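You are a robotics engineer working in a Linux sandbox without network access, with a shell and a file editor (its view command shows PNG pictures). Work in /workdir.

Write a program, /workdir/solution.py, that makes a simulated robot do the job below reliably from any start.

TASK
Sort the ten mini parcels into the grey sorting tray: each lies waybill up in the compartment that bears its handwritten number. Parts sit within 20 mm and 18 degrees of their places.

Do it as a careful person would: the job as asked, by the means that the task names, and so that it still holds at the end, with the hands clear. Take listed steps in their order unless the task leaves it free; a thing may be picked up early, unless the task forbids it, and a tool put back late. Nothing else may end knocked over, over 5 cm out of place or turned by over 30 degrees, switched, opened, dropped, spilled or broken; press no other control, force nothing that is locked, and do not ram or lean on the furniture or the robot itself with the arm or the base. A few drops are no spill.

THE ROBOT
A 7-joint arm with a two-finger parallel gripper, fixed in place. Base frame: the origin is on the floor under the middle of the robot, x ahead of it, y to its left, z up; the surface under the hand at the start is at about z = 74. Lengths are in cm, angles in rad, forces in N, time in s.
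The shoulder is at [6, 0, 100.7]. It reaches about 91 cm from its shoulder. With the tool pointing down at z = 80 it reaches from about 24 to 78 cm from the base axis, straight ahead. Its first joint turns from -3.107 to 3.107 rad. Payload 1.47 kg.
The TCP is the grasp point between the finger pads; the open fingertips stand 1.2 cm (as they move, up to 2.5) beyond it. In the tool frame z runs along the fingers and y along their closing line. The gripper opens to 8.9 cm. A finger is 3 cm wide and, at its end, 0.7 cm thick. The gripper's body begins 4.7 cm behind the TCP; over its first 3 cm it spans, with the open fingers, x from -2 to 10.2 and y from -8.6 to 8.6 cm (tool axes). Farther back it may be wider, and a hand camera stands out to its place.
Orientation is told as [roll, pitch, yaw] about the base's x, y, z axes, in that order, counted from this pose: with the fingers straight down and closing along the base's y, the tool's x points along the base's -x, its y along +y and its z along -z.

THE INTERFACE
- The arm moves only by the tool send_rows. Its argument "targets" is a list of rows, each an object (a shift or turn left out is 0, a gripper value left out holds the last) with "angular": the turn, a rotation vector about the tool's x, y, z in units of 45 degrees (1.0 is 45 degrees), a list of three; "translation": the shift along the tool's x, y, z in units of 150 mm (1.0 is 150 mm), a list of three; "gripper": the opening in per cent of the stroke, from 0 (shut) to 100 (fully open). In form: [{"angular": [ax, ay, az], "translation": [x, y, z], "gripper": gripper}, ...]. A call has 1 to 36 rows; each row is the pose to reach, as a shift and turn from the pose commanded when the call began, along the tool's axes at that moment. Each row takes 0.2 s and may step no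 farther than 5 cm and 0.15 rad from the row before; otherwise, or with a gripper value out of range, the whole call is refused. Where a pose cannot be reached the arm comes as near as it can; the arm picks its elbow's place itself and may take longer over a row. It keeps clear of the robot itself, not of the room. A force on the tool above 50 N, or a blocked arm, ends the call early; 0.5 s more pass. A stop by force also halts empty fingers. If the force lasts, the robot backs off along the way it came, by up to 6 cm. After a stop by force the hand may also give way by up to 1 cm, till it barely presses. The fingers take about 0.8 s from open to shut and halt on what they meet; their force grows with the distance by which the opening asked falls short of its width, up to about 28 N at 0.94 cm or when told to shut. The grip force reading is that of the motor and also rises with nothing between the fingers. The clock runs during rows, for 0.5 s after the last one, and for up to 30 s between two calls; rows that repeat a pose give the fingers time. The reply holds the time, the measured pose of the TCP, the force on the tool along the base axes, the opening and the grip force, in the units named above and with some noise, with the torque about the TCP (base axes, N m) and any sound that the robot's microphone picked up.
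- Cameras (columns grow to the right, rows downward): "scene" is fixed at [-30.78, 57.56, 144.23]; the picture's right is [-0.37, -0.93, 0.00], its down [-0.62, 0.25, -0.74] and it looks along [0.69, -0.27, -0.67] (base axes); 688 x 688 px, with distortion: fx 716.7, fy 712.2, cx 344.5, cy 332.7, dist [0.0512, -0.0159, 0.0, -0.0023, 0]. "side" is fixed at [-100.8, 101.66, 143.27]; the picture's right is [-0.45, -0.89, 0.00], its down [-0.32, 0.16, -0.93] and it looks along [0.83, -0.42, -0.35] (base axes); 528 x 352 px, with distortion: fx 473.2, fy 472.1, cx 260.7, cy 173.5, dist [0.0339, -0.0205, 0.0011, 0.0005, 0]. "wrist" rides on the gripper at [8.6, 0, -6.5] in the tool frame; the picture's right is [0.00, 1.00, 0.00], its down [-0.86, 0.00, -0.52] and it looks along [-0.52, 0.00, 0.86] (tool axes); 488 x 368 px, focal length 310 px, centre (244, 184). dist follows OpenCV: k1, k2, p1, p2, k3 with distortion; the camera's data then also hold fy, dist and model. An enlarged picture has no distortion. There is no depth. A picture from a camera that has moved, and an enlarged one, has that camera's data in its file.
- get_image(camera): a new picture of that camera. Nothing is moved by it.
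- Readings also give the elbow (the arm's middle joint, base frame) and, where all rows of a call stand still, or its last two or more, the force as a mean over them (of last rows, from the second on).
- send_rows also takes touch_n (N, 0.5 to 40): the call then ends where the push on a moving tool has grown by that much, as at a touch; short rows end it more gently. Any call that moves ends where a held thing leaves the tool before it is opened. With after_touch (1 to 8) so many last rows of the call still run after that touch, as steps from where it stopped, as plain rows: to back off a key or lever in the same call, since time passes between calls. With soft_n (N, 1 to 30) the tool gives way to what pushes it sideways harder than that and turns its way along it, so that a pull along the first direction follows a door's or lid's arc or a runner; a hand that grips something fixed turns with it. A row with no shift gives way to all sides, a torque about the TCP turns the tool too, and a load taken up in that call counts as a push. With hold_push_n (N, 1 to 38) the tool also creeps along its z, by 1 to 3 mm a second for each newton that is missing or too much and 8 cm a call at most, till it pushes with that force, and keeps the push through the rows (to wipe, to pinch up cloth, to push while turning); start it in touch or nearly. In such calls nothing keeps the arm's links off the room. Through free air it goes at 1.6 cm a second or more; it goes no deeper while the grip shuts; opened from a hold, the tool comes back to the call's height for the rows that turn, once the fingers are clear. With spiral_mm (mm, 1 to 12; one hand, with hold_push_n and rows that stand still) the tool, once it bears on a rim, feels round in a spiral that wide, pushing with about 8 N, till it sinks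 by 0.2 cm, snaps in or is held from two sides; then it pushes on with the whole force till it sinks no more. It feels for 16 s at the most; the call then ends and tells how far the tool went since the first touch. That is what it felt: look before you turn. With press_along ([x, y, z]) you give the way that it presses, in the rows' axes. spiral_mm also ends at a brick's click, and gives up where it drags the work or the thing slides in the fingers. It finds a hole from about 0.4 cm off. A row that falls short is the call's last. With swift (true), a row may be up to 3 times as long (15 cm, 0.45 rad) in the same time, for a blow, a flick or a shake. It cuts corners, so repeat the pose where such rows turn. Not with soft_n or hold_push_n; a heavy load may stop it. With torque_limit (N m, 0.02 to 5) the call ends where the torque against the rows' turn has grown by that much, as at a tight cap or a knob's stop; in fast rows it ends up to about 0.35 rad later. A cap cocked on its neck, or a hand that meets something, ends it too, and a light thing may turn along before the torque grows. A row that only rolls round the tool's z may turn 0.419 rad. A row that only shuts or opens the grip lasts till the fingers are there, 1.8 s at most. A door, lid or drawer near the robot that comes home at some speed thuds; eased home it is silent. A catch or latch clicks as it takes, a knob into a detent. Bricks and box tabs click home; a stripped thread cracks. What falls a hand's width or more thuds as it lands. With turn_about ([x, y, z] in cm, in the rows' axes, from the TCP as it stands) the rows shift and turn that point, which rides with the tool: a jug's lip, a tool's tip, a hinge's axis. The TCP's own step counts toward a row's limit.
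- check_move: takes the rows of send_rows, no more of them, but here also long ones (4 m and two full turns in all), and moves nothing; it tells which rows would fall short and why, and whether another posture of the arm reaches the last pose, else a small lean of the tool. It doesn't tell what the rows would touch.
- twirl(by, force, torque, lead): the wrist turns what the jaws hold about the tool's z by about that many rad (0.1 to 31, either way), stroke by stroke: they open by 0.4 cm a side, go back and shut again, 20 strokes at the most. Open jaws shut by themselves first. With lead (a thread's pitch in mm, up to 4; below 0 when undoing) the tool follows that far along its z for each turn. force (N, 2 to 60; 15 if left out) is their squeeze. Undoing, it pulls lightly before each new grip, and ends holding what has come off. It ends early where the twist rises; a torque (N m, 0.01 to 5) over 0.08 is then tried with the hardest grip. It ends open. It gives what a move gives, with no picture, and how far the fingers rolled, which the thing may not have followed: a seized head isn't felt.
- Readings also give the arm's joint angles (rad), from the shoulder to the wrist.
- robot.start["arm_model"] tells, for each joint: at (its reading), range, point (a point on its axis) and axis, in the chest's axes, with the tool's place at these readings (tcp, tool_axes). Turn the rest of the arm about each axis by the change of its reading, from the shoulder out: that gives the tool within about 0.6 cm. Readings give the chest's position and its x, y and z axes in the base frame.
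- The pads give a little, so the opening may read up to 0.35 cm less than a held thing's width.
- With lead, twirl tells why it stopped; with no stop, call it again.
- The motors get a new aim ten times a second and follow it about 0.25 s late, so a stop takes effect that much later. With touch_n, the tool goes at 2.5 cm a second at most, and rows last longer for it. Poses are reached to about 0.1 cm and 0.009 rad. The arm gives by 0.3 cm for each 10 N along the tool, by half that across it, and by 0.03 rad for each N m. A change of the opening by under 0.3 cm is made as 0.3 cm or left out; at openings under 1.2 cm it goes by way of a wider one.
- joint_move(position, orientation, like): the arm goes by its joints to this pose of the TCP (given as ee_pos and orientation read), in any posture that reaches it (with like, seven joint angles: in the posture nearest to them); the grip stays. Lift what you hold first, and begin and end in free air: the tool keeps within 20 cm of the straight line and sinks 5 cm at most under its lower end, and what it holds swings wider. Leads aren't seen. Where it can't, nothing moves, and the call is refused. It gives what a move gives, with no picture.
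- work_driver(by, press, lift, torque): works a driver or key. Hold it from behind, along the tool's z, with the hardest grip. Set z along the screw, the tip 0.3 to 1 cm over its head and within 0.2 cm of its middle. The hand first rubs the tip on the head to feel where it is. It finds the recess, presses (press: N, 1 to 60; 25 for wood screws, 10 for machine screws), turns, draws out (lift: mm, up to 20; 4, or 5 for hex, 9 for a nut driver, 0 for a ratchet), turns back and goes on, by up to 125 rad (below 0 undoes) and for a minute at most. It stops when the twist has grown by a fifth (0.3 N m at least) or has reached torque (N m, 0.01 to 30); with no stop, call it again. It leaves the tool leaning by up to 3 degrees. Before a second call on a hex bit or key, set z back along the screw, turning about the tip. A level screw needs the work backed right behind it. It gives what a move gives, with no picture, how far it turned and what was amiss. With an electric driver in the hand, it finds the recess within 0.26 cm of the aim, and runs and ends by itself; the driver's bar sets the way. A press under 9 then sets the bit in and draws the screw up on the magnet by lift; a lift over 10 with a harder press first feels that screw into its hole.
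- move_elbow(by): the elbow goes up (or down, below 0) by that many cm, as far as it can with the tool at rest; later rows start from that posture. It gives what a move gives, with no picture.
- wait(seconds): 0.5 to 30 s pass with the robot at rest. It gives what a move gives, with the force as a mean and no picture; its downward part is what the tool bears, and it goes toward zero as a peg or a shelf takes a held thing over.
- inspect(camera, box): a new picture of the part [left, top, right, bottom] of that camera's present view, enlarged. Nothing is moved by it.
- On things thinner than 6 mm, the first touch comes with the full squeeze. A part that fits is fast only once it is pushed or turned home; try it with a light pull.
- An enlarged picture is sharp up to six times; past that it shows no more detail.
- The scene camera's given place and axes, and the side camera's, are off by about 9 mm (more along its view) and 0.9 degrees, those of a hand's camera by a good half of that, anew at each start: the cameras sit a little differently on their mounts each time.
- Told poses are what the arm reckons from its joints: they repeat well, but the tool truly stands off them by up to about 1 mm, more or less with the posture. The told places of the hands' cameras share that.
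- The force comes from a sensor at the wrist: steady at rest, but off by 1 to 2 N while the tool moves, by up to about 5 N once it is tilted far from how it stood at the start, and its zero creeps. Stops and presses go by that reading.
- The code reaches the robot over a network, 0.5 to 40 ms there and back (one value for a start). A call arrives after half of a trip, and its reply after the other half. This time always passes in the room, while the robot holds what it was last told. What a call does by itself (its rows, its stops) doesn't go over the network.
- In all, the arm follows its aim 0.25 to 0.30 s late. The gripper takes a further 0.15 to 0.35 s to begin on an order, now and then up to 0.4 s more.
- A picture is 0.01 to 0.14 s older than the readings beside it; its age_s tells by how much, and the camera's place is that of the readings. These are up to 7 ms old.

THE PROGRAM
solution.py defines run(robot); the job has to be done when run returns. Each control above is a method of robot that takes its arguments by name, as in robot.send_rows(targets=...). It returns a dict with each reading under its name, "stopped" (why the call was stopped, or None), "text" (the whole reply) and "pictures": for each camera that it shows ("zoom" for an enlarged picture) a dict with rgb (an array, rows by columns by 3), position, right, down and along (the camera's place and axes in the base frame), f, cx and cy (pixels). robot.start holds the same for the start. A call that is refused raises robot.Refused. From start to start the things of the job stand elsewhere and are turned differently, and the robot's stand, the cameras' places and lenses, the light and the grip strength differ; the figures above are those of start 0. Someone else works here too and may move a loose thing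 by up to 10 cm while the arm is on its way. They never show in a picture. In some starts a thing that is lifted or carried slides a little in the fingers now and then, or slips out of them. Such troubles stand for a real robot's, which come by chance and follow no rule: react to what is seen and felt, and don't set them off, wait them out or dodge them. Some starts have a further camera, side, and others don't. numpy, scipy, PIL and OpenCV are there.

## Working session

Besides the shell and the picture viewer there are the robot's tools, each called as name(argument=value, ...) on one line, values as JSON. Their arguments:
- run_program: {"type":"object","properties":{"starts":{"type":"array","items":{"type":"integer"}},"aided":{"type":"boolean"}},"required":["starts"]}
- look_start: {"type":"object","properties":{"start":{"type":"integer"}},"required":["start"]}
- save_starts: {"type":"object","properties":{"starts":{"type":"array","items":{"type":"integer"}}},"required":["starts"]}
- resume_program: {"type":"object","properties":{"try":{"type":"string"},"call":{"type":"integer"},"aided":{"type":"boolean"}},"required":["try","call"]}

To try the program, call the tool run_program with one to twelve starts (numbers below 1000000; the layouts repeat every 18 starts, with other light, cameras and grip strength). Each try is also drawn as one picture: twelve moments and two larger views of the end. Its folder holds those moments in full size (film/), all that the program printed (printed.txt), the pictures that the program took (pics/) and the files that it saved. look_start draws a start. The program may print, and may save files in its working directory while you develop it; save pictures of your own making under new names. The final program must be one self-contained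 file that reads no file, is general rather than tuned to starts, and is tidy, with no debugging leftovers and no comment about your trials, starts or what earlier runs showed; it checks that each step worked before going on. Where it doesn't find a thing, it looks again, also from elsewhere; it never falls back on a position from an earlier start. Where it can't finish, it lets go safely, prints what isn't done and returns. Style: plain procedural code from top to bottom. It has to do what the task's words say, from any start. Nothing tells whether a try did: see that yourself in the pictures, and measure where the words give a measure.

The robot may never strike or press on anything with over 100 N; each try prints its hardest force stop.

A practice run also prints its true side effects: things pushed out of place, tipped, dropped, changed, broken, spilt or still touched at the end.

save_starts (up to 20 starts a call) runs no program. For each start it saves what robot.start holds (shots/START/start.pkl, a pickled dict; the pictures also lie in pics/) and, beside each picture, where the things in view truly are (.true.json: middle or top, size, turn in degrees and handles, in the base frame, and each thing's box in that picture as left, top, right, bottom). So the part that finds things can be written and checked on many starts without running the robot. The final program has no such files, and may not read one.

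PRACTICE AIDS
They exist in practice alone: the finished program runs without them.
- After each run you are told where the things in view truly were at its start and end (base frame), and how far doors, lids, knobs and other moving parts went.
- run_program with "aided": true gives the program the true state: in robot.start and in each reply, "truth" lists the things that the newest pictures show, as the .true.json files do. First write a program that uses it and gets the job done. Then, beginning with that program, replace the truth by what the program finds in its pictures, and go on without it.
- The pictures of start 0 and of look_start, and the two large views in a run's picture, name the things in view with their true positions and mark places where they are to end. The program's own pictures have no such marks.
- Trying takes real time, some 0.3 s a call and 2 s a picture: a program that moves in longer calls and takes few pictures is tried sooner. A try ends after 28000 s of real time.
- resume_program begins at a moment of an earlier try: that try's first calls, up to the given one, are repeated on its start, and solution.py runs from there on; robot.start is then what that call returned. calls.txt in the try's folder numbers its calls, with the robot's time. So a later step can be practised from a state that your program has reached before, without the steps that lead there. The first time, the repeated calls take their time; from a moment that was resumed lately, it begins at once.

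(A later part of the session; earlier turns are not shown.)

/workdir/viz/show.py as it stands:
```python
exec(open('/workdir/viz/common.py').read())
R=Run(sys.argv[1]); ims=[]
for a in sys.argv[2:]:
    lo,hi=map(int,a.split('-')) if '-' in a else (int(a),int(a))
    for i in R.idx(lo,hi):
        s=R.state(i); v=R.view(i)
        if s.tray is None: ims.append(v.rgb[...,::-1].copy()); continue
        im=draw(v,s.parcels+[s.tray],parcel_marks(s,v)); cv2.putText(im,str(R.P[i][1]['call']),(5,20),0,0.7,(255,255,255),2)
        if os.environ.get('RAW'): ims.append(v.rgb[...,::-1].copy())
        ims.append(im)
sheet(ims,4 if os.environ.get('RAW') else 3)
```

View /workdir/viz/a.png

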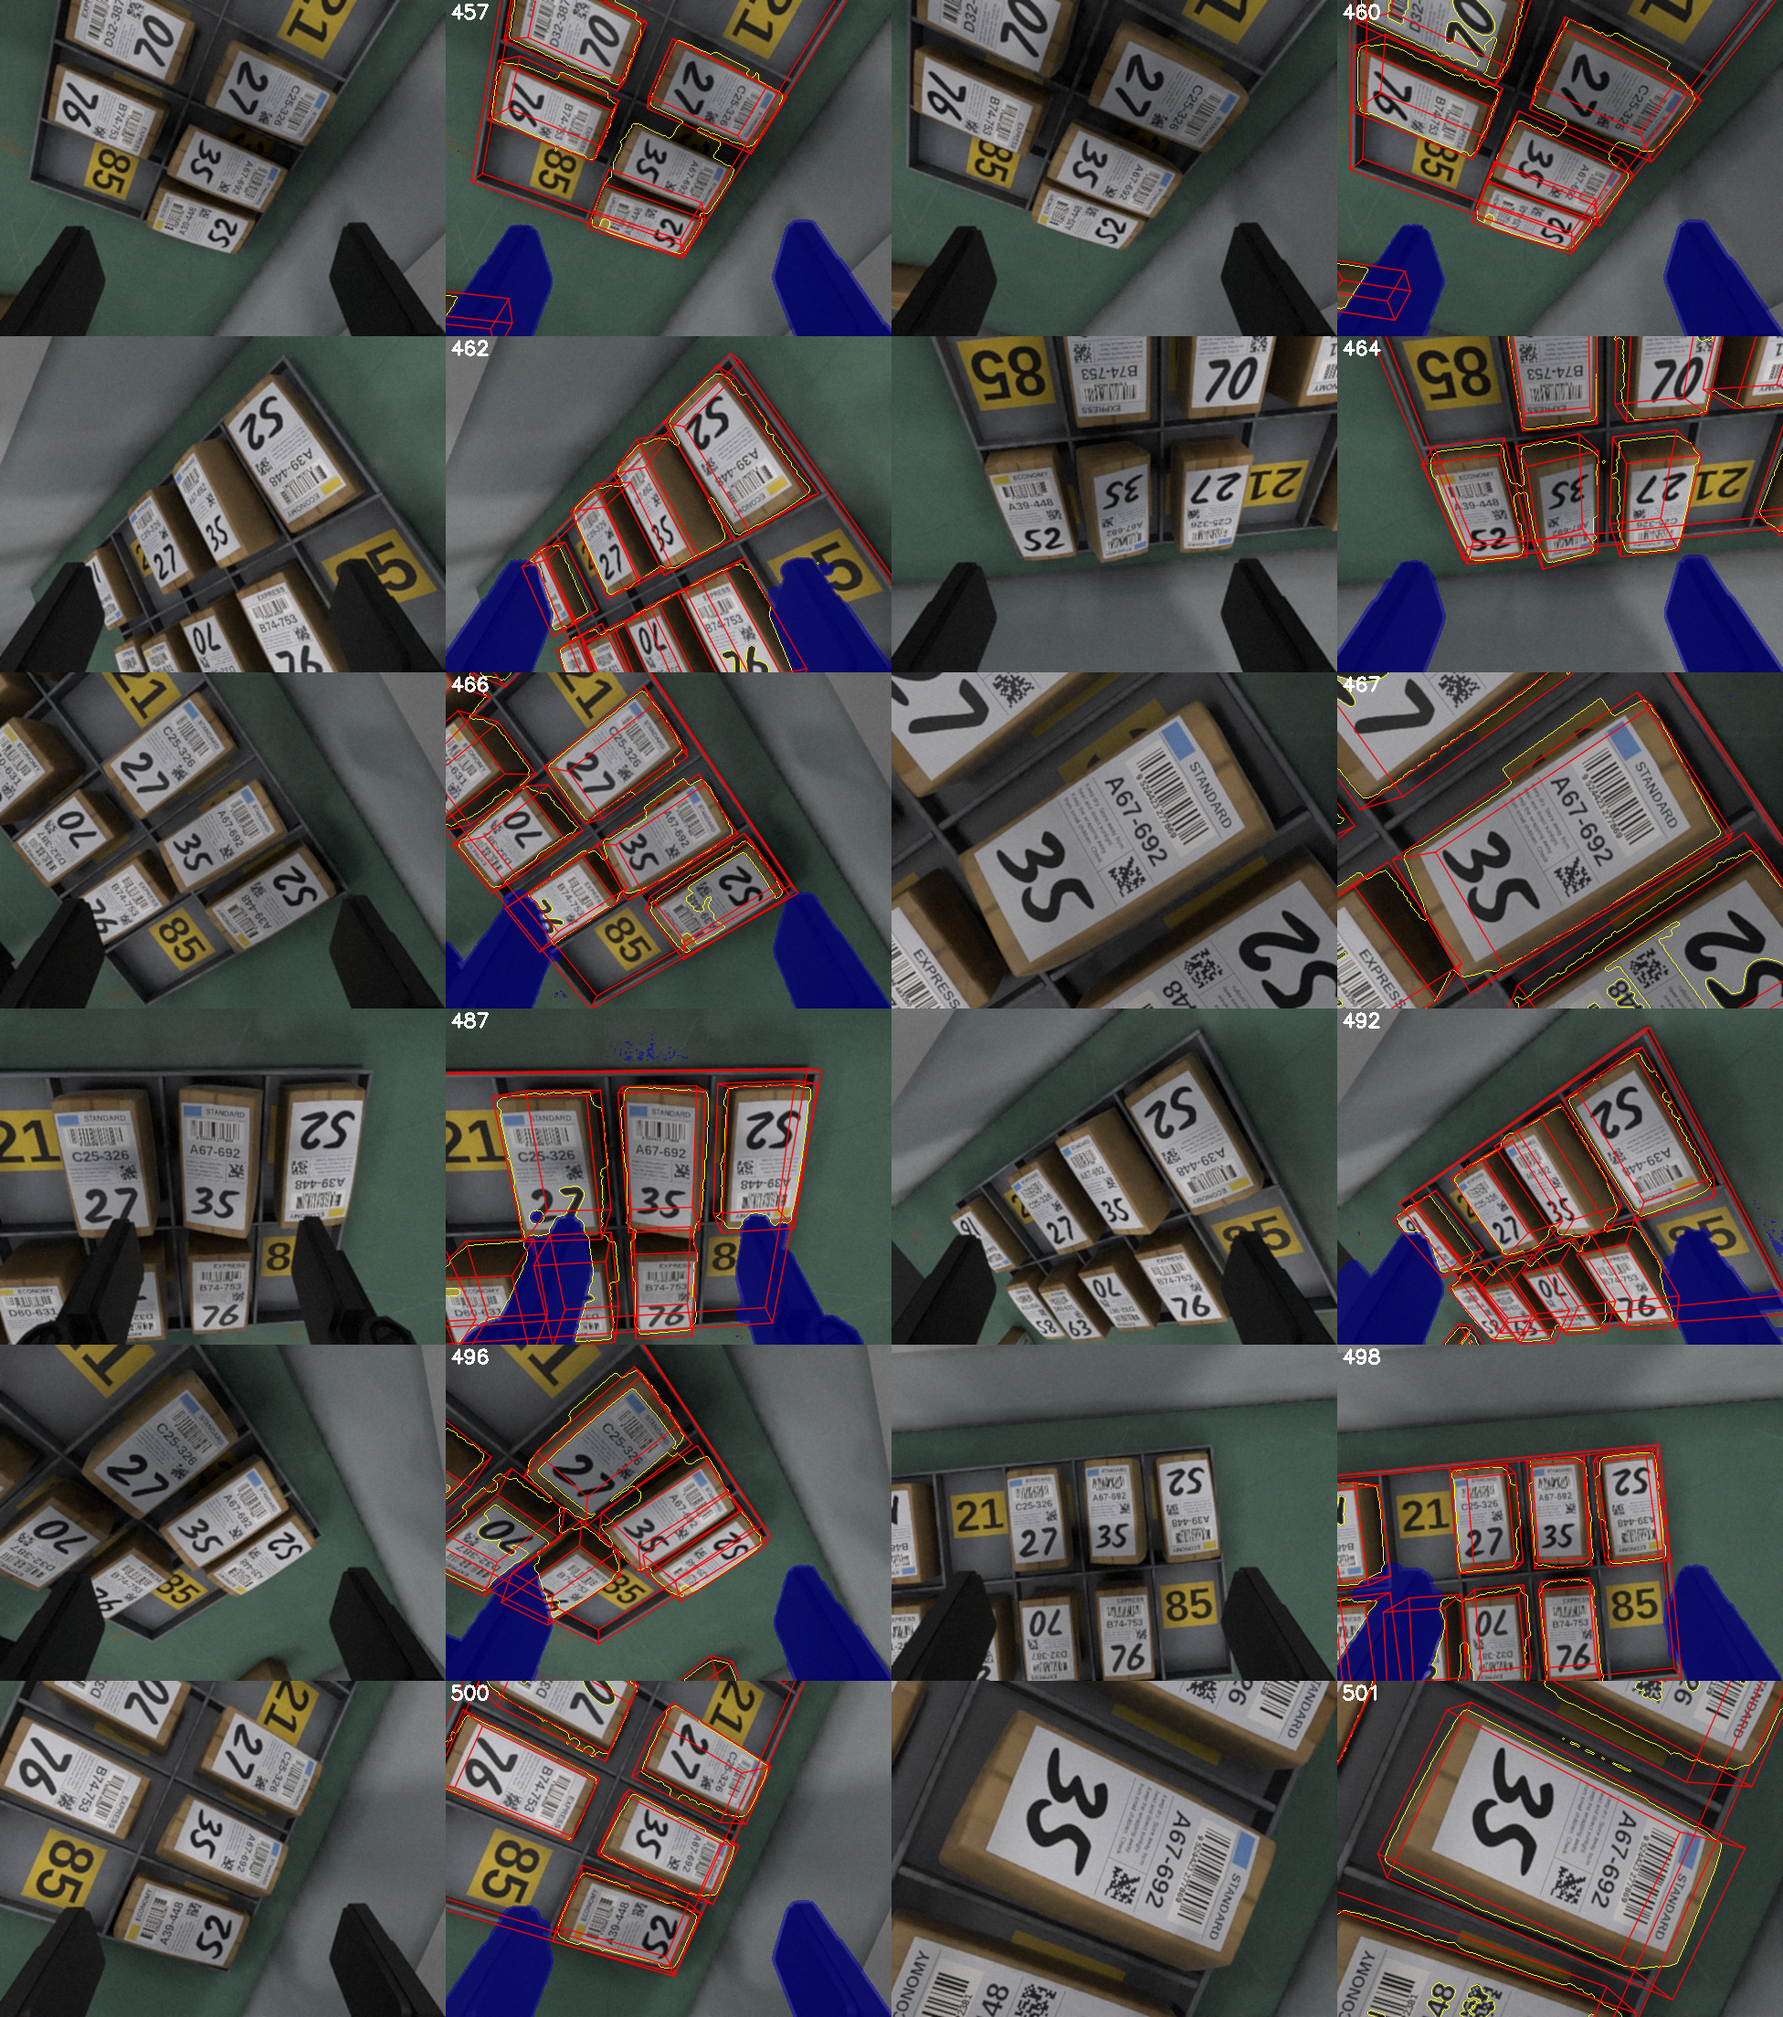

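```bash
cd /workdir && grep -n "DROP\|TROUBLE" runs/015_start2/log.txt | head -8; grep -v "refit 1" runs/015_start2/log.txt | awk '/DROP/{n++} n>=1' | grep -B3 -A22 "DROP" | cut -c1-200 | head -90
```

```text
129:[  461 c310] TROUBLE a parcel was not where the fingers went for it
149:[  543 c374] DROP at [13.68  6.09  7.82]
151:[  546 c377] TROUBLE a parcel slipped out of the fingers
158:[  573 c403] TROUBLE a parcel has too little room round it
164:[  591 c420] TROUBLE a parcel can't be taken where it lies
170:[  610 c437] TROUBLE a parcel can't be taken where it lies
209:[  757 c532] DROP at [ 6.79 -7.01  7.01]
211:[  759 c535] TROUBLE a parcel slipped out of the fingers
[  543 c374] DROP at [13.68  6.09  7.82]
[  546 c377]   squeeze False steps 1 gap 4.73 of 5.63 asked 4.70 F 0.0
[  546 c377] TROUBLE a parcel slipped out of the fingers
[  557 c387]   refit 3 views good 185 share 0.93 moved 0.51 0.13 [10.74  5.87  3.7 ]
[  557 c387] STUDY #? tb(-14.2,15.4) z2.30 up[ 0.13 -0.03  0.99] size[10.74  5.87  3.7 ] n 10
[  572 c402]   refit 4 views good 253 share 0.93 moved 0.23 0.09 [10.68  5.86  3.42]
[  573 c403] study -> #52 tb(-14.2,15.3) z2.51 up[0.16 0.05 0.99] size[10.68  5.86  3.42] misfit [0.13 0.23]
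[  573 c403]   plan 0.0s grasps 0 goals 330 tray True -> None
[  573 c403]   plan 0.0s grasps 0 goals 372 tray False -> None
[  573 c403] TROUBLE a parcel has too little room round it
[  573 c403] STUDY #52 tb(-14.2,15.3) z2.51 up[0.16 0.05 0.99] size[10.68  5.86  3.42] n 10
[  591 c420]   refit 4 views good 450 share 0.92 moved 0.07 0.05 [10.68  5.86  3.42]
[  591 c420] study -> #52 tb(-14.1,15.4) z2.48 up[ 0.16 -0.    0.99] size[10.68  5.86  3.42] misfit [0.13 0.23]
[  591 c420]   plan 0.0s grasps 0 goals 330 tray True -> None
[  591 c420]   plan 0.0s grasps 0 goals 372 tray False -> None
[  591 c420] TROUBLE a parcel can't be taken where it lies
[  591 c420] STUDY #52 tb(-14.1,15.4) z2.48 up[ 0.16 -0.    0.99] size[10.68  5.86  3.42] n 10
[  609 c437]   refit 4 views good 447 share 0.91 moved 0.04 0.00 [10.68  5.86  3.42]
[  609 c437] study -> #52 tb(-14.1,15.3) z2.51 up[0.16 0.   0.99] size[10.68  5.86  3.42] misfit [0.13 0.23]
[  609 c437]   plan 0.0s grasps 0 goals 330 tray True -> None
[  610 c437]   plan 0.0s grasps 0 goals 372 tray False -> None
[  610 c437] TROUBLE a parcel can't be taken where it lies
[  610 c437] STUDY #? tb(-36.2,-11.0) z2.46 up[-0.  1. -0.] size[9.03 4.92 3.66] n 10
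--
[  736 c520] study -> #76 tb(39.0,-8.9) z1.59 up[-0. -0.  1.] size[9.39 5.5  3.19] misfit [0.07 0.18]
[  737 c520]   plan 0.1s grasps 67 goals 330 tray True -> grasp [-90.   0.   0.] 1.9 open 7.7 cost -2.0 goal [-1.91  8.13  3.49] up [-0. -0.  1.] hand [-87.   0.  -0.] level 5.6
[  748 c530]   squeeze True steps 3 gap 5.29 of 5.50 asked 4.59 F 11.2
[  757 c532] DROP at [ 6.79 -7.01  7.01]
[  759 c535]   squeeze False steps 1 gap 4.23 of 5.29 asked 4.23 F 0.1
[  759 c535] TROUBLE a parcel slipped out of the fingers
[  767 c543]   refit 3 views good 148 share 0.81 moved 0.08 0.02 [9.21 5.19 3.8 ]
[  767 c543] STUDY #? tb(-0.9,7.7) z1.97 up[-0.02 -0.01  1.  ] size[9.21 5.19 3.8 ] n 10
[  775 c552]   refit 4 views good 185 share 0.84 moved 0.22 0.07 [9.31 5.52 3.72]
[  776 c553] study -> #76 tb(-0.9,7.6) z1.77 up[ 0.06 -0.    1.  ] size[9.31 5.52 3.72] misfit [0.06 0.18]
[  776 c553] STUDY #? tb(33.9,6.5) z2.53 up[-0.  1.  0.] size[9.81 5.06 3.95] n 10
[  782 c560]   refit 3 views good 177 share 0.87 moved 0.15 0.02 [10.05  4.8   4.01]
[  782 c560] study -> #? tb(33.9,6.5) z2.40 up[-0. -1.  0.] size[10.05  4.8   4.01] misfit None
[  783 c560]   plan 0.2s grasps 46 goals 864 tray False -> grasp [-171.   -0.   50.] 3.4 open 6.2 cost -1.7 goal [33.06  1.06  6.22] up [-1.  0. -0.] hand [-116.    0.  -40.] level 3.0
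[  795 c571]   squeeze True steps 2 gap 3.95 of 4.01 asked 3.47 F 8.8
[  806 c576]   lowered True dz -0.02 touch F 9.1 [-0.33  0.47 -0.04  1.96 -0.85  0.99 -0.89]
[  810 c579] placed #? tb(33.0,1.2) z5.02 up[-1.  0. -0.] size[10.05  4.8   4.01] sorted False 
[  810 c579] STUDY #? tb(33.0,1.2) z5.02 up[-1.  0. -0.] size[10.05  4.8   4.01] n 10
[  821 c586]   refit 3 views good 190 share 0.90 moved 0.31 0.07 [9.82 4.96 3.95]
[  821 c586] study -> #? tb(33.2,1.0) z4.91 up[-1.  0.  0.] size[9.82 4.96 3.95] misfit None
[  824 c586]   plan 0.2s grasps 162 goals 432 tray False -> grasp [155.   0.  50.] 3.4 open 7.2 cost -1.6 goal [33.06 -2.44  3.17] up [0. 0. 1.] hand [154.   0. -40.] level 3.0
[  834 c595]   squeeze True steps 2 gap 4.96 of 4.96 asked 4.48 F 8.2
[  847 c600]   lowered True dz -0.09 touch F 9.3 [-0.72  1.01  0.15  1.1  -0.21  1.74 -0.09]
[  850 c603] placed #? tb(33.2,-2.1) z1.97 up[-0.  0.  1.] size[9.82 4.96 3.95] sorted False 
[  850 c603] STUDY #? tb(33.2,-2.1) z1.97 up[-0.  0.  1.] size[9.82 4.96 3.95] n 10
[  856 c610]   refit 3 views good 193 share 0.95 moved 0.43 0.01 [10.07  5.06  3.74]
```

```bash
cd /workdir && grep -v "refit 1" runs/015_start4/log.txt | tail -22 | cut -c1-200; echo; grep -v "refit" runs/015_start7/log.txt | grep -B12 -A3 "could not be put" | cut -c1-200;  grep -v "refit" runs/015_start7/log.txt | grep -B6 -A3 "tray has moved" | cut -c1-200
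```

```text
[  920 c666] study -> #85 tb(-30.1,-6.0) z1.79 up[-0.  0.  1.] size[8.99 4.96 3.58] misfit [0.12 0.2 ]
[  921 c666]   plan 0.2s grasps 70 goals 330 tray True -> grasp [-54.   0.   0.] 1.6 open 7.2 cost -1.6 goal [13.68 -7.44  3.29] up [ 0. -0.  1.] hand [ 5. -0. -0.] level 6.0
[  928 c675]   squeeze True steps 2 gap 4.88 of 4.96 asked 4.47 F 11.7
[  934 c677] DROP at [-1.27  1.6   7.17]
[  938 c680]   squeeze False steps 1 gap 4.08 of 4.88 asked 4.02 F 1.1
[  938 c680] TROUBLE a parcel slipped out of the fingers
[  947 c688]   refit 3 views good 80 share 0.46 moved 0.25 0.03 [10.39  5.96  4.98]
[  947 c688] STUDY #? tb(-7.4,3.0) z3.17 up[0.02 1.   0.01] size[10.39  5.96  4.98] n 9
[  956 c697]   refit 4 views good 136 share 0.54 moved 0.74 0.05 [10.26  5.42  5.08]
[  957 c697]   refit 4 views good 149 share 0.58 moved 0.19 0.04 [10.29  5.18  4.8 ]
[  957 c697]   refit 4 views good 52 share 0.26 moved 1.09 0.18 [7.98 6.03 4.21]
[  957 c698] study -> #21 tb(-7.3,2.7) z4.08 up[ 0.05 -0.    1.  ] size[10.29  5.18  4.8 ] misfit [0.09 0.32]
[  958 c698]   plan 0.2s grasps 98 goals 330 tray True -> grasp [176.  -0.   0.] 1.9 open 8.5 cost -1.1 goal [-7.74  4.79  3.9 ] up [-0.  0.  1.] hand [-175.    0.    3.] level 6.0
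[  967 c706]   squeeze True steps 1 gap 5.2 of 5.18 asked 4.94 F 7.9
[  970 c709]   hold shift [-0.05 -0.02  0.38] turn [-0.9  2.9 -0.3] gap 5.2 fit 65 0.64
[  977 c712]   lowered True dz -0.37 touch F 8.4 [ 0.13  0.21 -0.03  2.34  0.04  0.58 -0.02]
[  979 c715] placed #21 tb(-7.9,4.9) z2.61 up[ 0.02 -0.03  1.  ] size[10.29  5.18  4.8 ] sorted True [-0.12 -0.11  2.31]
[  979 c715] STUDY #? tb(1.3,-2.9) z7.14 up[-0.71 -0.7   0.13] size[7.98 6.03 4.21] n 10
[  988 c724]   refit 4 views good 44 share 0.18 moved 1.09 0.17 [7.91 5.98 4.66]
[  988 c724]   refit 4 views good 53 share 0.22 moved 0.42 0.15 [8.11 4.87 3.47]
[  988 c724] TROUBLE a parcel is no longer where it was
[  993 c732] END

[  177 c119]   lowered False dz 3.43 no touch F 15.0 [ 1.09  0.83 -0.35  1.4  -0.27  1.42 -0.78]
[  177 c119]   plan 0.2s grasps 1 goals 160 tray False -> grasp [-84.  -0. -40.] 3.4 open 7.5 cost -1.7 goal [26.02 -9.48  3.46] up [0. 0. 1.] hand [-144.   -0.  -40.] level 6.3
[  189 c122]   follow stopped stopped in row 10: the force on the tool changed by as much as was asked; the commanded pose now lies on the row's line, as far along as the tool got {'step': 0.45, 'touc
[  191 c123]   lowered False dz 6.18 no touch F 14.9 [ 0.47  0.5  -0.81  2.04 -0.24  1.17 -0.84]
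[  191 c123]   plan 0.3s grasps 1 goals 160 tray False -> grasp [-144.    0.  -40.] 3.4 open 7.5 cost -1.7 goal [-26.48   1.02   3.46] up [0. 0. 1.] hand [-114.   -0.  -40.] level 6.3
[  199 c124] DROP at [15.11  3.07  7.73]
[  210 c129]   follow stopped stopped in row 11: the force on the tool changed by as much as was asked; the commanded pose now lies on the row's line, as far along as the tool got {'step': 0.45, 'touc
[  212 c130]   lowered False dz 6.21 no touch F 15.9 [ 0.98  0.9  -0.34  1.16 -0.04  1.75 -0.46]
[  212 c130]   plan 0.1s grasps 1 goals 160 tray False -> grasp [-114.    0.  -40.] 3.4 open 7.5 cost -1.7 goal [-26.48  11.52   3.46] up [0. 0. 1.] hand [-24.  -0. -40.] level 6.3
[  220 c133]   follow stopped stopped in row 11: the force on the tool changed by as much as was asked; the commanded pose now lies on the row's line, as far along as the tool got {'step': 0.45, 'touc
[  221 c134]   lowered False dz 6.21 no touch F 15.7 [ 1.02  0.47 -0.32  1.97 -0.91  0.63 -1.24]
[  221 c134]   plan 0.3s grasps 1 goals 160 tray False -> grasp [-24.   0. -40.] 3.4 open 7.5 cost -1.7 goal [26.02 -9.48  3.46] up [0. 0. 1.] hand [  6.  -0. -40.] level 6.3
[  221 c134] TROUBLE a parcel could not be put where it was meant to go
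[  222 c134]   plan 0.1s grasps 1 goals 160 tray False -> grasp [-24.   0. -40.] 3.4 open 7.5 cost -1.7 goal [-26.48   8.02   3.46] up [0. 0. 1.] hand [-24.  -0. -40.] level 6.3
[  229 c137]   follow stopped stopped in row 11: the force on the tool changed by as much as was asked; the commanded pose now lies on the row's line, as far along as the tool got {'step': 0.45, 'touc
[  231 c138]   lowered False dz 6.37 no touch F 15.5 [ 1.05  0.39 -0.3   2.06 -0.95  0.67 -1.18]
[  231 c138]   lowered False dz 6.37 no touch F 15.5 [ 1.05  0.39 -0.3   2.06 -0.95  0.67 -1.18]
[  231 c138]   plan 0.3s grasps 1 goals 160 tray False -> grasp [-24.  -0. -40.] 3.4 open 7.5 cost -1.7 goal [26.02 -5.98  3.46] up [0. 0. 1.] hand [  6.  -0. -40.] level 6.3
[  234 c139] DROP at [18.2  -6.28  7.69]
[  237 c142]   squeeze False steps 1 gap 4.31 of 5.29 asked 4.31 F 0.1
[  237 c142] TROUBLE a parcel slipped out of the fingers
[  248 c150] STUDY #? tb(-20.0,5.9) z3.13 up[ 0.07  0.99 -0.07] size[9.76 5.28 4.42] n 10
[  256 c159] TROUBLE the tray has moved
[  283 c193] STOCK 10
[  283 c193] STUDY #? tb(-20.0,5.9) z3.13 up[ 0.07  0.99 -0.07] size[9.76 5.28 4.42] n 10
[  295 c207] study -> #27 tb(-19.7,5.8) z3.27 up[ 0.07 -0.28  0.96] size[9.56 5.17 4.84] misfit [0.07 0.17]
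--
[  342 c241] study -> #27 tb(1.2,3.0) z2.70 up[0.04 0.02 1.  ] size[9.75 5.38 3.87] misfit [0.07 0.18]
[  342 c241] STUDY #? tb(24.8,6.0) z2.42 up[0. 0. 1.] size[8.91 5.51 4.85] n 10
[  350 c249] study -> #63 tb(24.8,6.0) z2.36 up[-0. -0.  1.] size[8.95 5.52 4.73] misfit [0.1  0.27]
[  351 c249]   plan 0.2s grasps 84 goals 330 tray True -> grasp [-137.    0.    0.] 2.8 open 7.7 cost -2.8 goal [-6.75 -8.62  3.86] up [-0.  0.  1.] hand [-178.   -0.   -0.] level 2.7
[  360 c257]   squeeze True steps 1 gap 5.52 of 5.52 asked 5.26 F 10.0
[  366 c259] DROP at [-17.99   7.23   4.55]
[  376 c263] TROUBLE the tray has moved
[  376 c263]   plan 0.1s grasps 1 goals 258 tray False -> grasp [-179.    1.    0.] 2.8 open 7.7 cost -2.8 goal [-29.98   4.52   3.56] up [0. 0. 1.] hand [-173.   -0.    3.] level 6.3
[  379 c264] DROP at [16.17  3.42  7.88]
[  383 c268]   squeeze False steps 2 gap 4.48 of 5.52 asked 4.45 F 0.1
```

```bash
cd /workdir && grep -v "refit\|squeeze\|STUDY" runs/015_start10/log.txt | cut -c1-190 | sed -n '1,150p'
```

```text
[   51 c42] bearings corr [0.11 0.25 0.76] [ 0.36 -0.1  -0.1 ] floor 74.08 table [43.71 28.56] [101.84  39.74   2.4 ] tray [44.65 32.35 75.03] [-2.16  3.25  2.15] [85, 76, 70, 63, 58, 52, 35
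[   51 c42]     #? tb(-43.9,3.8) z1.62 up[-0. -0.  1.] size[10.65  5.61  3.24]
[   51 c42]     #? tb(23.1,11.2) z2.35 up[ 0. -0.  1.] size[8.84 5.51 4.7 ]
[   51 c42]     #? tb(-6.6,-14.6) z1.91 up[ 0. -0.  1.] size[10.1   5.45  3.81]
[   51 c42]     #? tb(-27.1,6.8) z2.30 up[-0. -0. -1.] size[9.6  5.25 4.59]
[   51 c42]     #? tb(23.2,-6.1) z1.82 up[-0.  0.  1.] size[9.88 5.48 3.64]
[   51 c42]     #? tb(35.6,-7.2) z2.23 up[-0. -0. -1.] size[10.57  5.15  4.47]
[   51 c42]     #? tb(44.4,8.7) z1.77 up[-0.  0.  1.] size[9.18 5.28 3.55]
[   51 c42]     #? tb(-34.7,10.4) z2.05 up[-0.  0.  1.] size[8.58 5.18 4.1 ]
[   51 c42]     #? tb(33.9,7.2) z2.52 up[-0.  1.  0.] size[9.85 5.03 3.84]
[   51 c42]     #? tb(-26.4,-11.9) z2.48 up[ 0.  1. -0.] size[8.98 4.96 3.55]
[   63 c50] study -> #16 tb(23.2,-6.1) z1.88 up[-0.  0.  1.] size[9.81 5.37 3.75] misfit [0.07 0.31]
[   67 c50]   plan 0.4s grasps 139 goals 330 tray True -> grasp [-160.   -0.   10.] 1.6 open 7.6 cost -1.5 goal [-16.67   8.94   3.38] up [ 0. -0.  1.] hand [-136.    0.   10.] level 2.7
[   75 c55]   follow stopped stopped in row 12: the force on the tool changed by as much as was asked; the commanded pose now lies on the row's line, as far along as the tool got {'step': 0.
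[   78 c57] TROUBLE a parcel was not where the fingers went for it
[   94 c73] study -> #16 tb(28.7,-2.8) z1.86 up[-0.  0.  1.] size[9.87 5.33 3.73] misfit [0.08 0.31]
[   95 c73]   plan 0.2s grasps 124 goals 330 tray True -> grasp [-161.   -0.    0.] 1.6 open 7.5 cost -0.8 goal [-16.67   8.94   3.36] up [ 0. -0.  1.] hand [-136.    0.    0.] level 2.7
[  102 c78]   follow stopped stopped in row 12: the force on the tool changed by as much as was asked; the commanded pose now lies on the row's line, as far along as the tool got {'step': 0.
[  104 c80] TROUBLE a parcel was not where the fingers went for it
[  125 c98] study -> #63 tb(23.1,11.3) z2.37 up[ 0. -0.  1.] size[8.84 5.48 4.74] misfit [0.1  0.27]
[  126 c98]   plan 0.2s grasps 79 goals 330 tray True -> grasp [-74.   0.   0.] 2.8 open 7.7 cost -2.8 goal [-9.25 -2.83  3.87] up [ 0. -0.  1.] hand [-136.    0.    0.] level 2.7
[  148 c112]   hold shift [-0.21  0.03  0.22] turn [ 0.4 -0.4  0.7] gap 5.48 fit 55 0.90
[  154 c115]   lowered True dz -0.10 touch F 13.7 [ 0.82  0.24  0.03  2.33 -0.02  0.56  0.1 ]
[  158 c118] placed #63 tb(-9.3,-2.7) z2.76 up[-0.01 -0.02  1.  ] size[8.84 5.48 4.74] sorted True [-0.15  0.    2.46]
[  167 c126] study -> #58 tb(-6.7,-14.5) z1.89 up[0. 0. 1.] size[10.17  5.45  3.78] misfit [0.13 0.25]
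[  169 c126]   plan 0.1s grasps 76 goals 330 tray True -> grasp [140.   0.   0.] 1.9 open 7.6 cost -2.0 goal [-16.45  -2.96   3.39] up [-0.  0.  1.] hand [-136.    0.    0.] level 6.0
[  185 c136] DROP at [13.02  7.68  7.22]
[  189 c140] TROUBLE a parcel slipped out of the fingers
[  207 c157] study -> #? tb(-16.4,-1.9) z4.63 up[ 0.15 -0.88  0.44] size[10.18  5.12  3.81] misfit None
[  209 c157]   plan 0.2s grasps 161 goals 118 tray False -> grasp [-147.  -26.   10.] 3.4 open 4.8 cost -1.1 goal [-40.42  -9.37   3.76] up [ 0. -1.  0.] hand [-137.   -0.    0.] level 6.3
[  221 c166]   follow stopped stopped in row 3: the held thing left the tool; the commanded pose is now the measured one {'step': 1.0} off 0.27 0.00 [ 0.92  0.1   0.01  2.46  1.02  0.42 -0.5
[  231 c170]   follow stopped stopped in row 10: the force on the tool changed by as much as was asked; the commanded pose now lies on the row's line, as far along as the tool got {'step': 0
[  232 c171]   lowered False dz 6.22 no touch F 12.9 [ 1.37  0.32  0.14  2.01 -0.06  0.81  0.8 ]
[  232 c171]   plan 0.2s grasps 1 goals 118 tray False -> grasp [-137.   -0.    0.] 3.4 open 4.8 cost -1.1 goal [-33.42  -2.37   3.76] up [ 0. -1.  0.] hand [-137.   -0.    0.] level 6.3
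[  238 c174]   follow stopped stopped in row 10: the force on the tool changed by as much as was asked; the commanded pose now lies on the row's line, as far along as the tool got {'step': 0
[  240 c175]   lowered False dz 6.40 no touch F 11.8 [ 1.22  0.35  0.11  1.95 -0.05  0.84  0.61]
[  240 c175]   plan 0.1s grasps 1 goals 118 tray False -> grasp [-137.    0.    0.] 3.4 open 4.8 cost -1.1 goal [22.58  4.63  3.76] up [ 0. -1.  0.] hand [-137.   -0.    0.] level 6.3
[  253 c176]   follow stopped stopped in row 26: the held thing left the tool; the commanded pose is now the measured one {'step': 2.0} off 2.44 0.03 [ 0.52  0.4  -0.18  1.83  0.13  0.93 -0.
[  253 c176] DROP at [-17.99  -0.94  10.  ]
[  258 c179] TROUBLE a parcel slipped out of the fingers
[  301 c221] STOCK 10
[  316 c231] study -> #63 tb(15.0,1.7) z3.43 up[0.02 0.29 0.96] size[8.93 5.36 4.74] misfit [0.09 0.27]
[  318 c231]   plan 0.3s grasps 99 goals 330 tray True -> grasp [41. 17. -0.] 2.3 open 7.6 cost -2.0 goal [15.3   0.85  3.87] up [-0.  0.  1.] hand [41.  0.  1.] level 2.7
[  334 c244]   hold shift [-0.12 -0.    0.36] turn [0.1 0.8 0.5] gap 5.48 fit 56 0.66
[  340 c247]   lowered True dz -0.12 touch F 11.3 [ 0.45  0.41 -0.11  2.04  0.07  0.7   2.71]
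[  343 c250] placed #63 tb(15.3,0.7) z2.82 up[ 0.   -0.02  1.  ] size[8.93 5.36 4.74] sorted True [ 0.19 -0.02  2.52]
[  371 c286] STOCK 10
[  387 c300] study -> #16 tb(43.4,-2.6) z1.86 up[0. 0. 1.] size[9.9  5.6  3.71] misfit [0.08 0.31]
[  387 c300]   plan 0.0s grasps 0 goals 330 tray True -> None
[  388 c300]   plan 0.0s grasps 0 goals 272 tray False -> None
[  388 c300] TROUBLE a parcel has too little room round it
[  402 c313] study -> #? tb(45.2,8.2) z4.87 up[0.6  0.33 0.73] size[10.98  4.45  3.38] misfit None
[  402 c313]   plan 0.1s grasps 26 goals 284 tray False -> grasp [130.  -2.  19.] 1.6 open 6.7 cost 3.1 goal [-12.42  -5.87   2.89] up [ 0. -0.  1.] hand [133.  -0.  60.] level 6.3
[  417 c327] TROUBLE a parcel was not where the fingers went for it
[  433 c344] study -> #? tb(42.9,8.3) z4.17 up[ 0.11 -0.99 -0.07] size[10.04  2.85  4.1 ] misfit None
[  434 c344]   plan 0.3s grasps 44 goals 312 tray False -> grasp [-141.    4.    0.] 1.6 open 6.3 cost -1.1 goal [-12.42  -5.87   2.62] up [ 0. -1.  0.] hand [-137.   -0.   -6.] level 6.3
[  460 c359]   follow stopped stopped in row 11: the force on the tool changed by as much as was asked; the commanded pose now lies on the row's line, as far along as the tool got {'step': 0
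[  463 c361]   lowered False dz 6.47 no touch F 15.4 [ 0.47  0.07  0.46  2.34 -0.01  0.84  0.19]
[  463 c361]   plan 0.2s grasps 1 goals 312 tray False -> grasp [-137.   -0.   -6.] 1.6 open 6.3 cost -1.1 goal [-1.92 -9.37  2.62] up [ 0. -1.  0.] hand [-137.   -0.   -6.] level 6.3
[  471 c364]   follow stopped stopped in row 11: the force on the tool changed by as much as was asked; the commanded pose now lies on the row's line, as far along as the tool got {'step': 0
[  473 c365]   lowered False dz 6.37 no touch F 15.0 [ 0.34 -0.05  0.33  2.48  0.02  0.83 -0.08]
[  473 c365]   plan 0.2s grasps 1 goals 312 tray False -> grasp [-138.   -0.   -6.] 1.6 open 6.3 cost -1.1 goal [-8.92  4.63  2.62] up [ 0. -1.  0.] hand [-137.   -0.   -6.] level 6.3
[  483 c368]   follow stopped stopped in row 11: the force on the tool changed by as much as was asked; the commanded pose now lies on the row's line, as far along as the tool got {'step': 0
[  484 c369]   lowered False dz 6.32 no touch F 15.4 [ 0.48  0.39  0.38  1.92 -0.16  0.98  0.19]
[  484 c369]   plan 0.2s grasps 1 goals 312 tray False -> grasp [-137.   -0.   -7.] 1.6 open 6.3 cost -1.1 goal [-26.42  -2.37   2.62] up [ 0. -1.  0.] hand [-137.   -0.   -6.] level 6.3
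[  493 c372]   follow stopped stopped in row 11: the force on the tool changed by as much as was asked; the commanded pose now lies on the row's line, as far along as the tool got {'step': 0
[  495 c373]   lowered False dz 6.31 no touch F 15.4 [ 0.71  0.34  0.5   2.02 -0.14  0.93  0.55]
[  495 c373]   plan 0.2s grasps 1 goals 312 tray False -> grasp [-138.   -0.   -7.] 1.6 open 6.3 cost -1.1 goal [19.08 -9.37  2.62] up [ 0. -1.  0.] hand [133.  -0.  -6.] level 6.3
[  495 c373] TROUBLE a parcel could not be put where it was meant to go
[  495 c373]   plan 0.2s grasps 1 goals 314 tray False -> grasp [-138.   -0.   -7.] 1.6 open 6.3 cost -1.1 goal [-15.92  -5.87   2.62] up [ 0. -1.  0.] hand [-137.   -0.   -6.] level 6.3
[  502 c376]   follow stopped stopped in row 11: the force on the tool changed by as much as was asked; the commanded pose now lies on the row's line, as far along as the tool got {'step': 0
[  504 c377]   lowered False dz 6.33 no touch F 15.0 [ 0.55  0.11  0.47  2.3  -0.03  0.86  0.3 ]
[  504 c377]   plan 0.2s grasps 1 goals 314 tray False -> grasp [-138.    0.   -6.] 1.6 open 6.3 cost -1.1 goal [-26.42  -2.37   2.62] up [ 0. -1.  0.] hand [-137.   -0.   -6.] level 6.3
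[  511 c380]   follow stopped stopped in row 11: the force on the tool changed by as much as was asked; the commanded pose now lies on the row's line, as far along as the tool got {'step': 0
[  512 c381]   lowered False dz 6.26 no touch F 14.9 [ 0.71  0.34  0.51  2.03 -0.14  0.92  0.56]
[  512 c381]   plan 0.2s grasps 1 goals 314 tray False -> grasp [-137.    0.   -6.] 1.6 open 6.3 cost -1.1 goal [-40.42  -9.37   2.62] up [ 0. -1.  0.] hand [-137.   -0.   -6.] level 6.3
[  518 c384]   follow stopped stopped in row 11: the force on the tool changed by as much as was asked; the commanded pose now lies on the row's line, as far along as the tool got {'step': 0
[  519 c385]   lowered False dz 6.34 no touch F 15.0 [ 0.96  0.42  0.57  1.94 -0.18  0.94  0.87]
[  520 c385]   plan 0.2s grasps 1 goals 314 tray False -> grasp [-137.   -0.   -7.] 1.6 open 6.3 cost -1.1 goal [-12.42   4.63   2.62] up [ 0. -1.  0.] hand [-137.   -0.   -6.] level 6.3
[  527 c388]   follow stopped stopped in row 11: the force on the tool changed by as much as was asked; the commanded pose now lies on the row's line, as far along as the tool got {'step': 0
[  528 c389]   lowered False dz 6.32 no touch F 15.3 [ 0.53  0.4   0.4   1.91 -0.16  0.97  0.26]
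[  528 c389]   plan 0.2s grasps 1 goals 314 tray False -> grasp [-137.    0.   -6.] 1.6 open 6.3 cost -1.1 goal [-5.42 -9.37  2.62] up [ 0. -1.  0.] hand [-137.   -0.   -6.] level 6.3
[  528 c389] TROUBLE a parcel could not be put where it was meant to go
[  531 c390]   follow stopped stopped in row 15: the force on the tool changed by as much as was asked; the commanded pose now lies on the row's line, as far along as the tool got {'step': 0
[  573 c436] STOCK 10
[  580 c445] study -> #? tb(48.4,-7.5) z2.18 up[-0. -0. -1.] size[10.58  5.24  4.35] misfit None
[  580 c445]   plan 0.0s grasps 0 goals 736 tray False -> None
[  581 c445]   plan 0.0s grasps 0 goals 232 tray False -> None
[  581 c445] TROUBLE a parcel has too little room round it
[  591 c454] study -> #? tb(-24.0,11.1) z2.31 up[ 0. -0. -1.] size[9.59 5.23 4.61] misfit None
[  592 c454]   plan 0.1s grasps 47 goals 864 tray False -> grasp [-90.  -0.  40.] 3.4 open 7.4 cost -1.9 goal [-26.42  -2.37   6.  ] up [-1.  0.  0.] hand [-17.   0. -50.] level 3.0
[  620 c468]   lowered True dz 0.02 touch F 14.8 [ 1.55  0.55  0.    1.93 -0.92  1.19 -0.68]
[  623 c471] placed #? tb(-26.1,-2.3) z4.80 up[-1. -0.  0.] size[9.59 5.23 4.61] sorted False 
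[  633 c480] study -> #? tb(-26.3,-2.3) z4.78 up[-1. -0. -0.] size[9.57 5.19 4.43] misfit None
[  635 c480]   plan 0.1s grasps 198 goals 296 tray False -> grasp [-18.  -0.  50.] 3.4 open 7.4 cost -1.7 goal [-26.42  -2.37   3.42] up [ 0. -0.  1.] hand [-17.  -0. -40.] level 3.0
[  656 c493]   lowered True dz -0.02 touch F 7.7 [ 1.69  0.54 -0.23  2.   -0.73  0.93 -0.81]
[  658 c496] placed #? tb(-25.7,-1.9) z2.22 up[-0.  0.  1.] size[9.57 5.19 4.43] sorted False 
[  666 c504] study -> #27 tb(-26.3,-2.4) z2.27 up[0. 0. 1.] size[9.67 5.26 4.55] misfit [0.07 0.17]
[  667 c504]   plan 0.2s grasps 84 goals 330 tray True -> grasp [-18.   0.   0.] 2.3 open 7.5 cost -2.4 goal [22.75 12.6   3.77] up [-0.  0.  1.] hand [41.  0.  0.] level 6.0
[  695 c517]   hold shift [-0.3   0.01  0.49] turn [-0.  -1.6  0.1] gap 5.25 fit 51 0.61
[  703 c520]   lowered True dz -0.27 touch F 15.2 [ 0.73  0.97 -0.65  1.27  0.58  1.12  2.44]
[  706 c523] placed #27 tb(22.7,12.2) z2.54 up[ 0.05 -0.    1.  ] size[9.67 5.26 4.55] sorted True [ 0.35 -0.01  2.24]
[  716 c533] study -> #70 tb(-34.7,10.4) z2.07 up[-0.  0.  1.] size[8.65 5.09 4.14] misfit [0.06 0.14]
[  718 c533]   plan 0.1s grasps 98 goals 330 tray True -> grasp [48.  0. -0.] 1.9 open 7.3 cost -2.0 goal [22.5   0.7   3.57] up [-0.  0.  1.] hand [41.  0.  0.] level 6.0
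[  741 c547]   hold shift [-0.45  0.01  0.35] turn [-0.4 -1.8  0.4] gap 5.08 fit 45 0.63
[  749 c550]   lowered True dz -0.12 touch F 14.9 [ 2.43 -0.95 -1.98  1.83 -1.    1.12 -3.02]
[  752 c553] placed #70 tb(22.6,0.4) z2.50 up[0.   0.01 1.  ] size[8.65 5.09 4.14] sorted True [0.29 0.11 2.2 ]
[  761 c561] study -> #52 tb(-43.9,3.9) z1.60 up[-0.  0.  1.] size[10.7   5.67  3.2 ] misfit [0.12 0.23]
[  762 c561]   plan 0.1s grasps 46 goals 330 tray True -> grasp [ 44.  16. -10.] 1.3 open 7.9 cost 1.4 goal [37.15 12.29  3.5 ] up [-0.  0.  1.] hand [ 41.   0. -10.] level 5.6
[  789 c573] DROP at [-9.7   1.2   7.05]
[  791 c576] TROUBLE a parcel slipped out of the fingers
[  809 c594] study -> #52 tb(32.4,5.2) z3.52 up[-0.01 -0.03  1.  ] size[10.43  5.52  3.16] misfit [0.12 0.23]
[  810 c594]   plan 0.1s grasps 56 goals 330 tray True -> grasp [ 97.  -2. -10.] 1.6 open 7.7 cost -1.5 goal [37.15 12.29  3.48] up [-0.  0.  1.] hand [ 41.   0. -10.] level 2.3
[  826 c606]   hold shift [-0.1   0.01  0.31] turn [-0.5  2.6 -0.1] gap 5.61 fit 47 0.47
[  831 c609]   lowered True dz -0.22 touch F 14.3 [ 0.22  0.96 -0.2   1.19  0.38  0.84  2.32]
[  834 c612] placed #52 tb(37.1,12.1) z2.25 up[-0.05 -0.    1.  ] size[10.43  5.52  3.16] sorted True [ 0.18 -0.01  1.95]
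[  843 c621] study -> #? tb(-0.6,3.3) z2.72 up[-0.  1. -0.] size[10.11  5.44  3.87] misfit None
[  844 c621]   plan 0.2s grasps 83 goals 864 tray False -> grasp [-133.   -3.   50.] 3.4 open 6.1 cost -0.9 goal [-26.42  -2.37   6.25] up [-1.  0.  0.] hand [-107.    0.  -40.] level 3.0
[  871 c635]   lowered True dz 0.05 touch F 12.5 [ 0.96  1.07  0.52  0.96 -0.38  1.91  0.14]
[  874 c638] placed #? tb(-26.3,-2.7) z5.05 up[-1.  0. -0.] size[10.11  5.44  3.87] sorted False 
[  881 c645] study -> #? tb(-26.4,-2.5) z5.12 up[-1. -0. -0.] size[10.24  5.3   3.89] misfit None
[  883 c645]   plan 0.1s grasps 199 goals 410 tray False -> grasp [-17.  -0.  50.] 3.4 open 7.5 cost -1.7 goal [-26.42   1.13   3.15] up [ 0. -0.  1.] hand [-17.  -0. -40.] level 3.0
[  907 c660]   lowered True dz -0.11 touch F 11.2 [ 1.66  0.62 -0.27  1.9  -0.71  0.91 -0.88]
[  909 c663] placed #? tb(-26.4,1.2) z1.95 up[-0.  0.  1.] size[10.24  5.3   3.89] sorted False 
[  914 c671] study -> #58 tb(-26.4,1.1) z1.95 up[-0.  0.  1.] size[10.18  5.46  3.9 ] misfit [0.12 0.25]
[  916 c671]   plan 0.1s grasps 84 goals 330 tray True -> grasp [163.  -0.   0.] 1.9 open 7.7 cost -2.0 goal [7.89 1.01 3.45] up [-0.  0.  1.] hand [-139.   -0.   -0.] level 2.7
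[  929 c682] DROP at [18.28  8.61  4.02]
[  933 c686]   hold shift [-0.28  0.02  1.48] turn [0.4 0.8 0.3] gap 5.45 fit 90 0.82
[  933 c686]   plan 0.2s grasps 1 goals 330 tray True -> grasp [-139.   -0.   -0.] 1.9 open 7.7 cost -2.0 goal [7.89 1.01 3.45] up [-0.  0.  1.] hand [-138.    0.   -1.] level 2.7
[  935 c687] DROP at [14.54  6.09  4.04]
[  937 c690] TROUBLE a parcel slipped out of the fingers
[  955 c708] study -> #58 tb(7.9,0.9) z2.29 up[ 0.02 -0.01  1.  ] size[10.18  5.46  3.72] misfit [0.12 0.24]
[  961 c715] study -> #? tb(-12.5,4.7) z2.50 up[-0. -1.  0.] size[9.93 5.   3.92] misfit None
[  963 c715]   plan 0.2s grasps 81 goals 864 tray False -> grasp [-142.    3.   50.] 3.4 open 6.1 cost -1.0 goal [-12.42   4.63   6.16] up [-1.  0.  0.] hand [-77.  -0. -40.] level 3.0
[  987 c729]   lowered True dz 0.02 touch F 11.9 [ 1.19  0.85 -0.11  1.29 -0.35  1.57 -0.61]
[  989 c732] placed #? tb(-12.3,4.7) z4.96 up[-1. -0. -0.] size[9.93 5.   3.92] sorted False 
[  996 c739] study -> #? tb(-12.3,4.6) z5.04 up[-1.  0.  0.] size[10.08  4.96  3.74] misfit None
[  998 c739]   plan 0.1s grasps 174 goals 432 tray False -> grasp [-166.    0.   50.] 3.4 open 7.2 cost -1.7 goal [-12.42   4.63   3.07] up [ 0. -0.  1.] hand [163.  -0. -40.] level 3.0
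[ 1022 c755]   lowered True dz 0.15 touch F 12.2 [0.32 0.81 0.42 1.6  0.29 1.2  0.83]
[ 1024 c758] placed #? tb(-12.8,4.5) z1.87 up[ 0. -0.  1.] size[10.08  4.96  3.74] sorted False 
[ 1030 c766] study -> #35 tb(-12.4,4.6) z1.97 up[ 0. -0.  1.] size[9.97 4.93 3.93] misfit [0.15 0.21]
[ 1031 c766]   plan 0.4s grasps 84 goals 330 tray True -> grasp [-16.   0.   0.] 1.9 open 7.1 cost -2.0 goal [29.95 12.44  3.47] up [ 0. -0.  1.] hand [41.  0.  0.] level 6.0
[ 1049 c777] DROP at [-5.17 -5.49  7.5 ]
[ 1051 c780] TROUBLE a parcel slipped out of the fingers
[ 1064 c799] study -> #? tb(29.2,12.4) z6.45 up[-0.17  0.96 -0.21] size[9.03 4.41 2.9 ] misfit None
[ 1066 c799]   plan 0.6s grasps 59 goals 432 tray False -> grasp [ 47.  12. -10.] 3.4 open 5.1 cost -2.8 goal [-8.92  4.63  3.4 ] up [-0.  1.  0.] hand [ 13.  -0. -20.] level 6.3
[ 1081 c812]   follow stopped stopped in row 3: the held thing left the tool; the commanded pose is now the measured one {'step': 1.0} off 0.45 0.00 [ 0.15  0.89 -0.02  1.1   0.32  1.17  2.3
[ 1081 c812] TROUBLE a parcel slipped out of the fingers
[ 1095 c831] study -> #? tb(28.6,12.6) z3.46 up[0.02 0.96 0.29] size[10.1   5.51  3.77] misfit None
[ 1096 c831]   plan 0.2s grasps 17 goals 432 tray False -> grasp [ 51.  -1. -10.] 1.3 open 7.1 cost 2.0 goal [-8.92  4.63  3.96] up [-0.  1.  0.] hand [73. -0. -9.] level 6.3
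```

```bash
cd /workdir && sed -n '/c136\]/,/c221\]/p' runs/015_start10/log.txt | cut -c1-250; RAW=1 python3 viz/show.py 015_start10 146-186
```

```text
[  185 c136] DROP at [13.02  7.68  7.22]
[  189 c140]   squeeze False steps 2 gap 4.52 of 5.51 asked 4.50 F 0.1
[  189 c140] TROUBLE a parcel slipped out of the fingers
[  198 c148]   refit 3 views good 135 share 0.66 moved 0.18 0.18 [10.27  4.79  3.52]
[  198 c148] STUDY #? tb(-16.3,-1.9) z4.58 up[ 0.14 -0.84  0.53] size[10.27  4.79  3.52] n 10
[  207 c157]   refit 4 views good 182 share 0.67 moved 0.12 0.09 [10.17  5.12  3.8 ]
[  207 c157]   refit 4 views good 192 share 0.69 moved 0.08 0.13 [10.18  5.12  3.81]
[  207 c157] study -> #? tb(-16.4,-1.9) z4.63 up[ 0.15 -0.88  0.44] size[10.18  5.12  3.81] misfit None
[  209 c157]   plan 0.2s grasps 161 goals 118 tray False -> grasp [-147.  -26.   10.] 3.4 open 4.8 cost -1.1 goal [-40.42  -9.37   3.76] up [ 0. -1.  0.] hand [-137.   -0.    0.] level 6.3
[  213 c160]   refit 1 views good 62 share 0.89 moved 0.09 0.08 [10.18  5.12  3.81]
[  217 c163]   refit 1 views good 29 share 0.83 moved 0.10 0.08 [10.18  5.12  3.81]
[  219 c165]   squeeze True steps 1 gap 3.93 of 3.81 asked 3.94 F 20.1
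[  221 c166]   follow stopped stopped in row 3: the held thing left the tool; the commanded pose is now the measured one {'step': 1.0} off 0.27 0.00 [ 0.92  0.1   0.01  2.46  1.02  0.42 -0.52]
[  222 c167]   squeeze True steps 1 gap 4.16 of 3.81 asked 3.63 F 14.0
[  231 c170]   follow stopped stopped in row 10: the force on the tool changed by as much as was asked; the commanded pose now lies on the row's line, as far along as the tool got {'step': 0.45, 'touch_n': 5} off 2.15 0.00 [ 1.38  0.38  0.13  2.02 -0
[  232 c171]   lowered False dz 6.22 no touch F 12.9 [ 1.37  0.32  0.14  2.01 -0.06  0.81  0.8 ]
[  232 c171]   plan 0.2s grasps 1 goals 118 tray False -> grasp [-137.   -0.    0.] 3.4 open 4.8 cost -1.1 goal [-33.42  -2.37   3.76] up [ 0. -1.  0.] hand [-137.   -0.    0.] level 6.3
[  238 c174]   follow stopped stopped in row 10: the force on the tool changed by as much as was asked; the commanded pose now lies on the row's line, as far along as the tool got {'step': 0.45, 'touch_n': 5} off 2.06 0.00 [ 1.22  0.41  0.1   1.98 -0
[  240 c175]   lowered False dz 6.40 no touch F 11.8 [ 1.22  0.35  0.11  1.95 -0.05  0.84  0.61]
[  240 c175]   plan 0.1s grasps 1 goals 118 tray False -> grasp [-137.    0.    0.] 3.4 open 4.8 cost -1.1 goal [22.58  4.63  3.76] up [ 0. -1.  0.] hand [-137.   -0.    0.] level 6.3
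[  253 c176]   follow stopped stopped in row 26: the held thing left the tool; the commanded pose is now the measured one {'step': 2.0} off 2.44 0.03 [ 0.52  0.4  -0.18  1.83  0.13  0.93 -0.48]
[  253 c176] DROP at [-17.99  -0.94  10.  ]
[  258 c179]   squeeze False steps 1 gap 3.23 of 4.16 asked 3.21 F 0.0
[  258 c179] TROUBLE a parcel slipped out of the fingers
[  269 c187]   refit 3 views good 23 share 0.09 moved 1.10 0.11 [11.29  6.08  5.24]
[  269 c187]   refit 3 views good 49 share 0.19 moved 0.83 0.18 [11.23  6.33  5.2 ]
[  269 c187]   refit 3 views good 22 share 0.10 moved 1.93 0.33 [11.22  6.04  5.1 ]
[  299 c221]   refit 11 views good 35 share 0.14 moved 0.53 0.02 [11.18  6.2   5.23]
```

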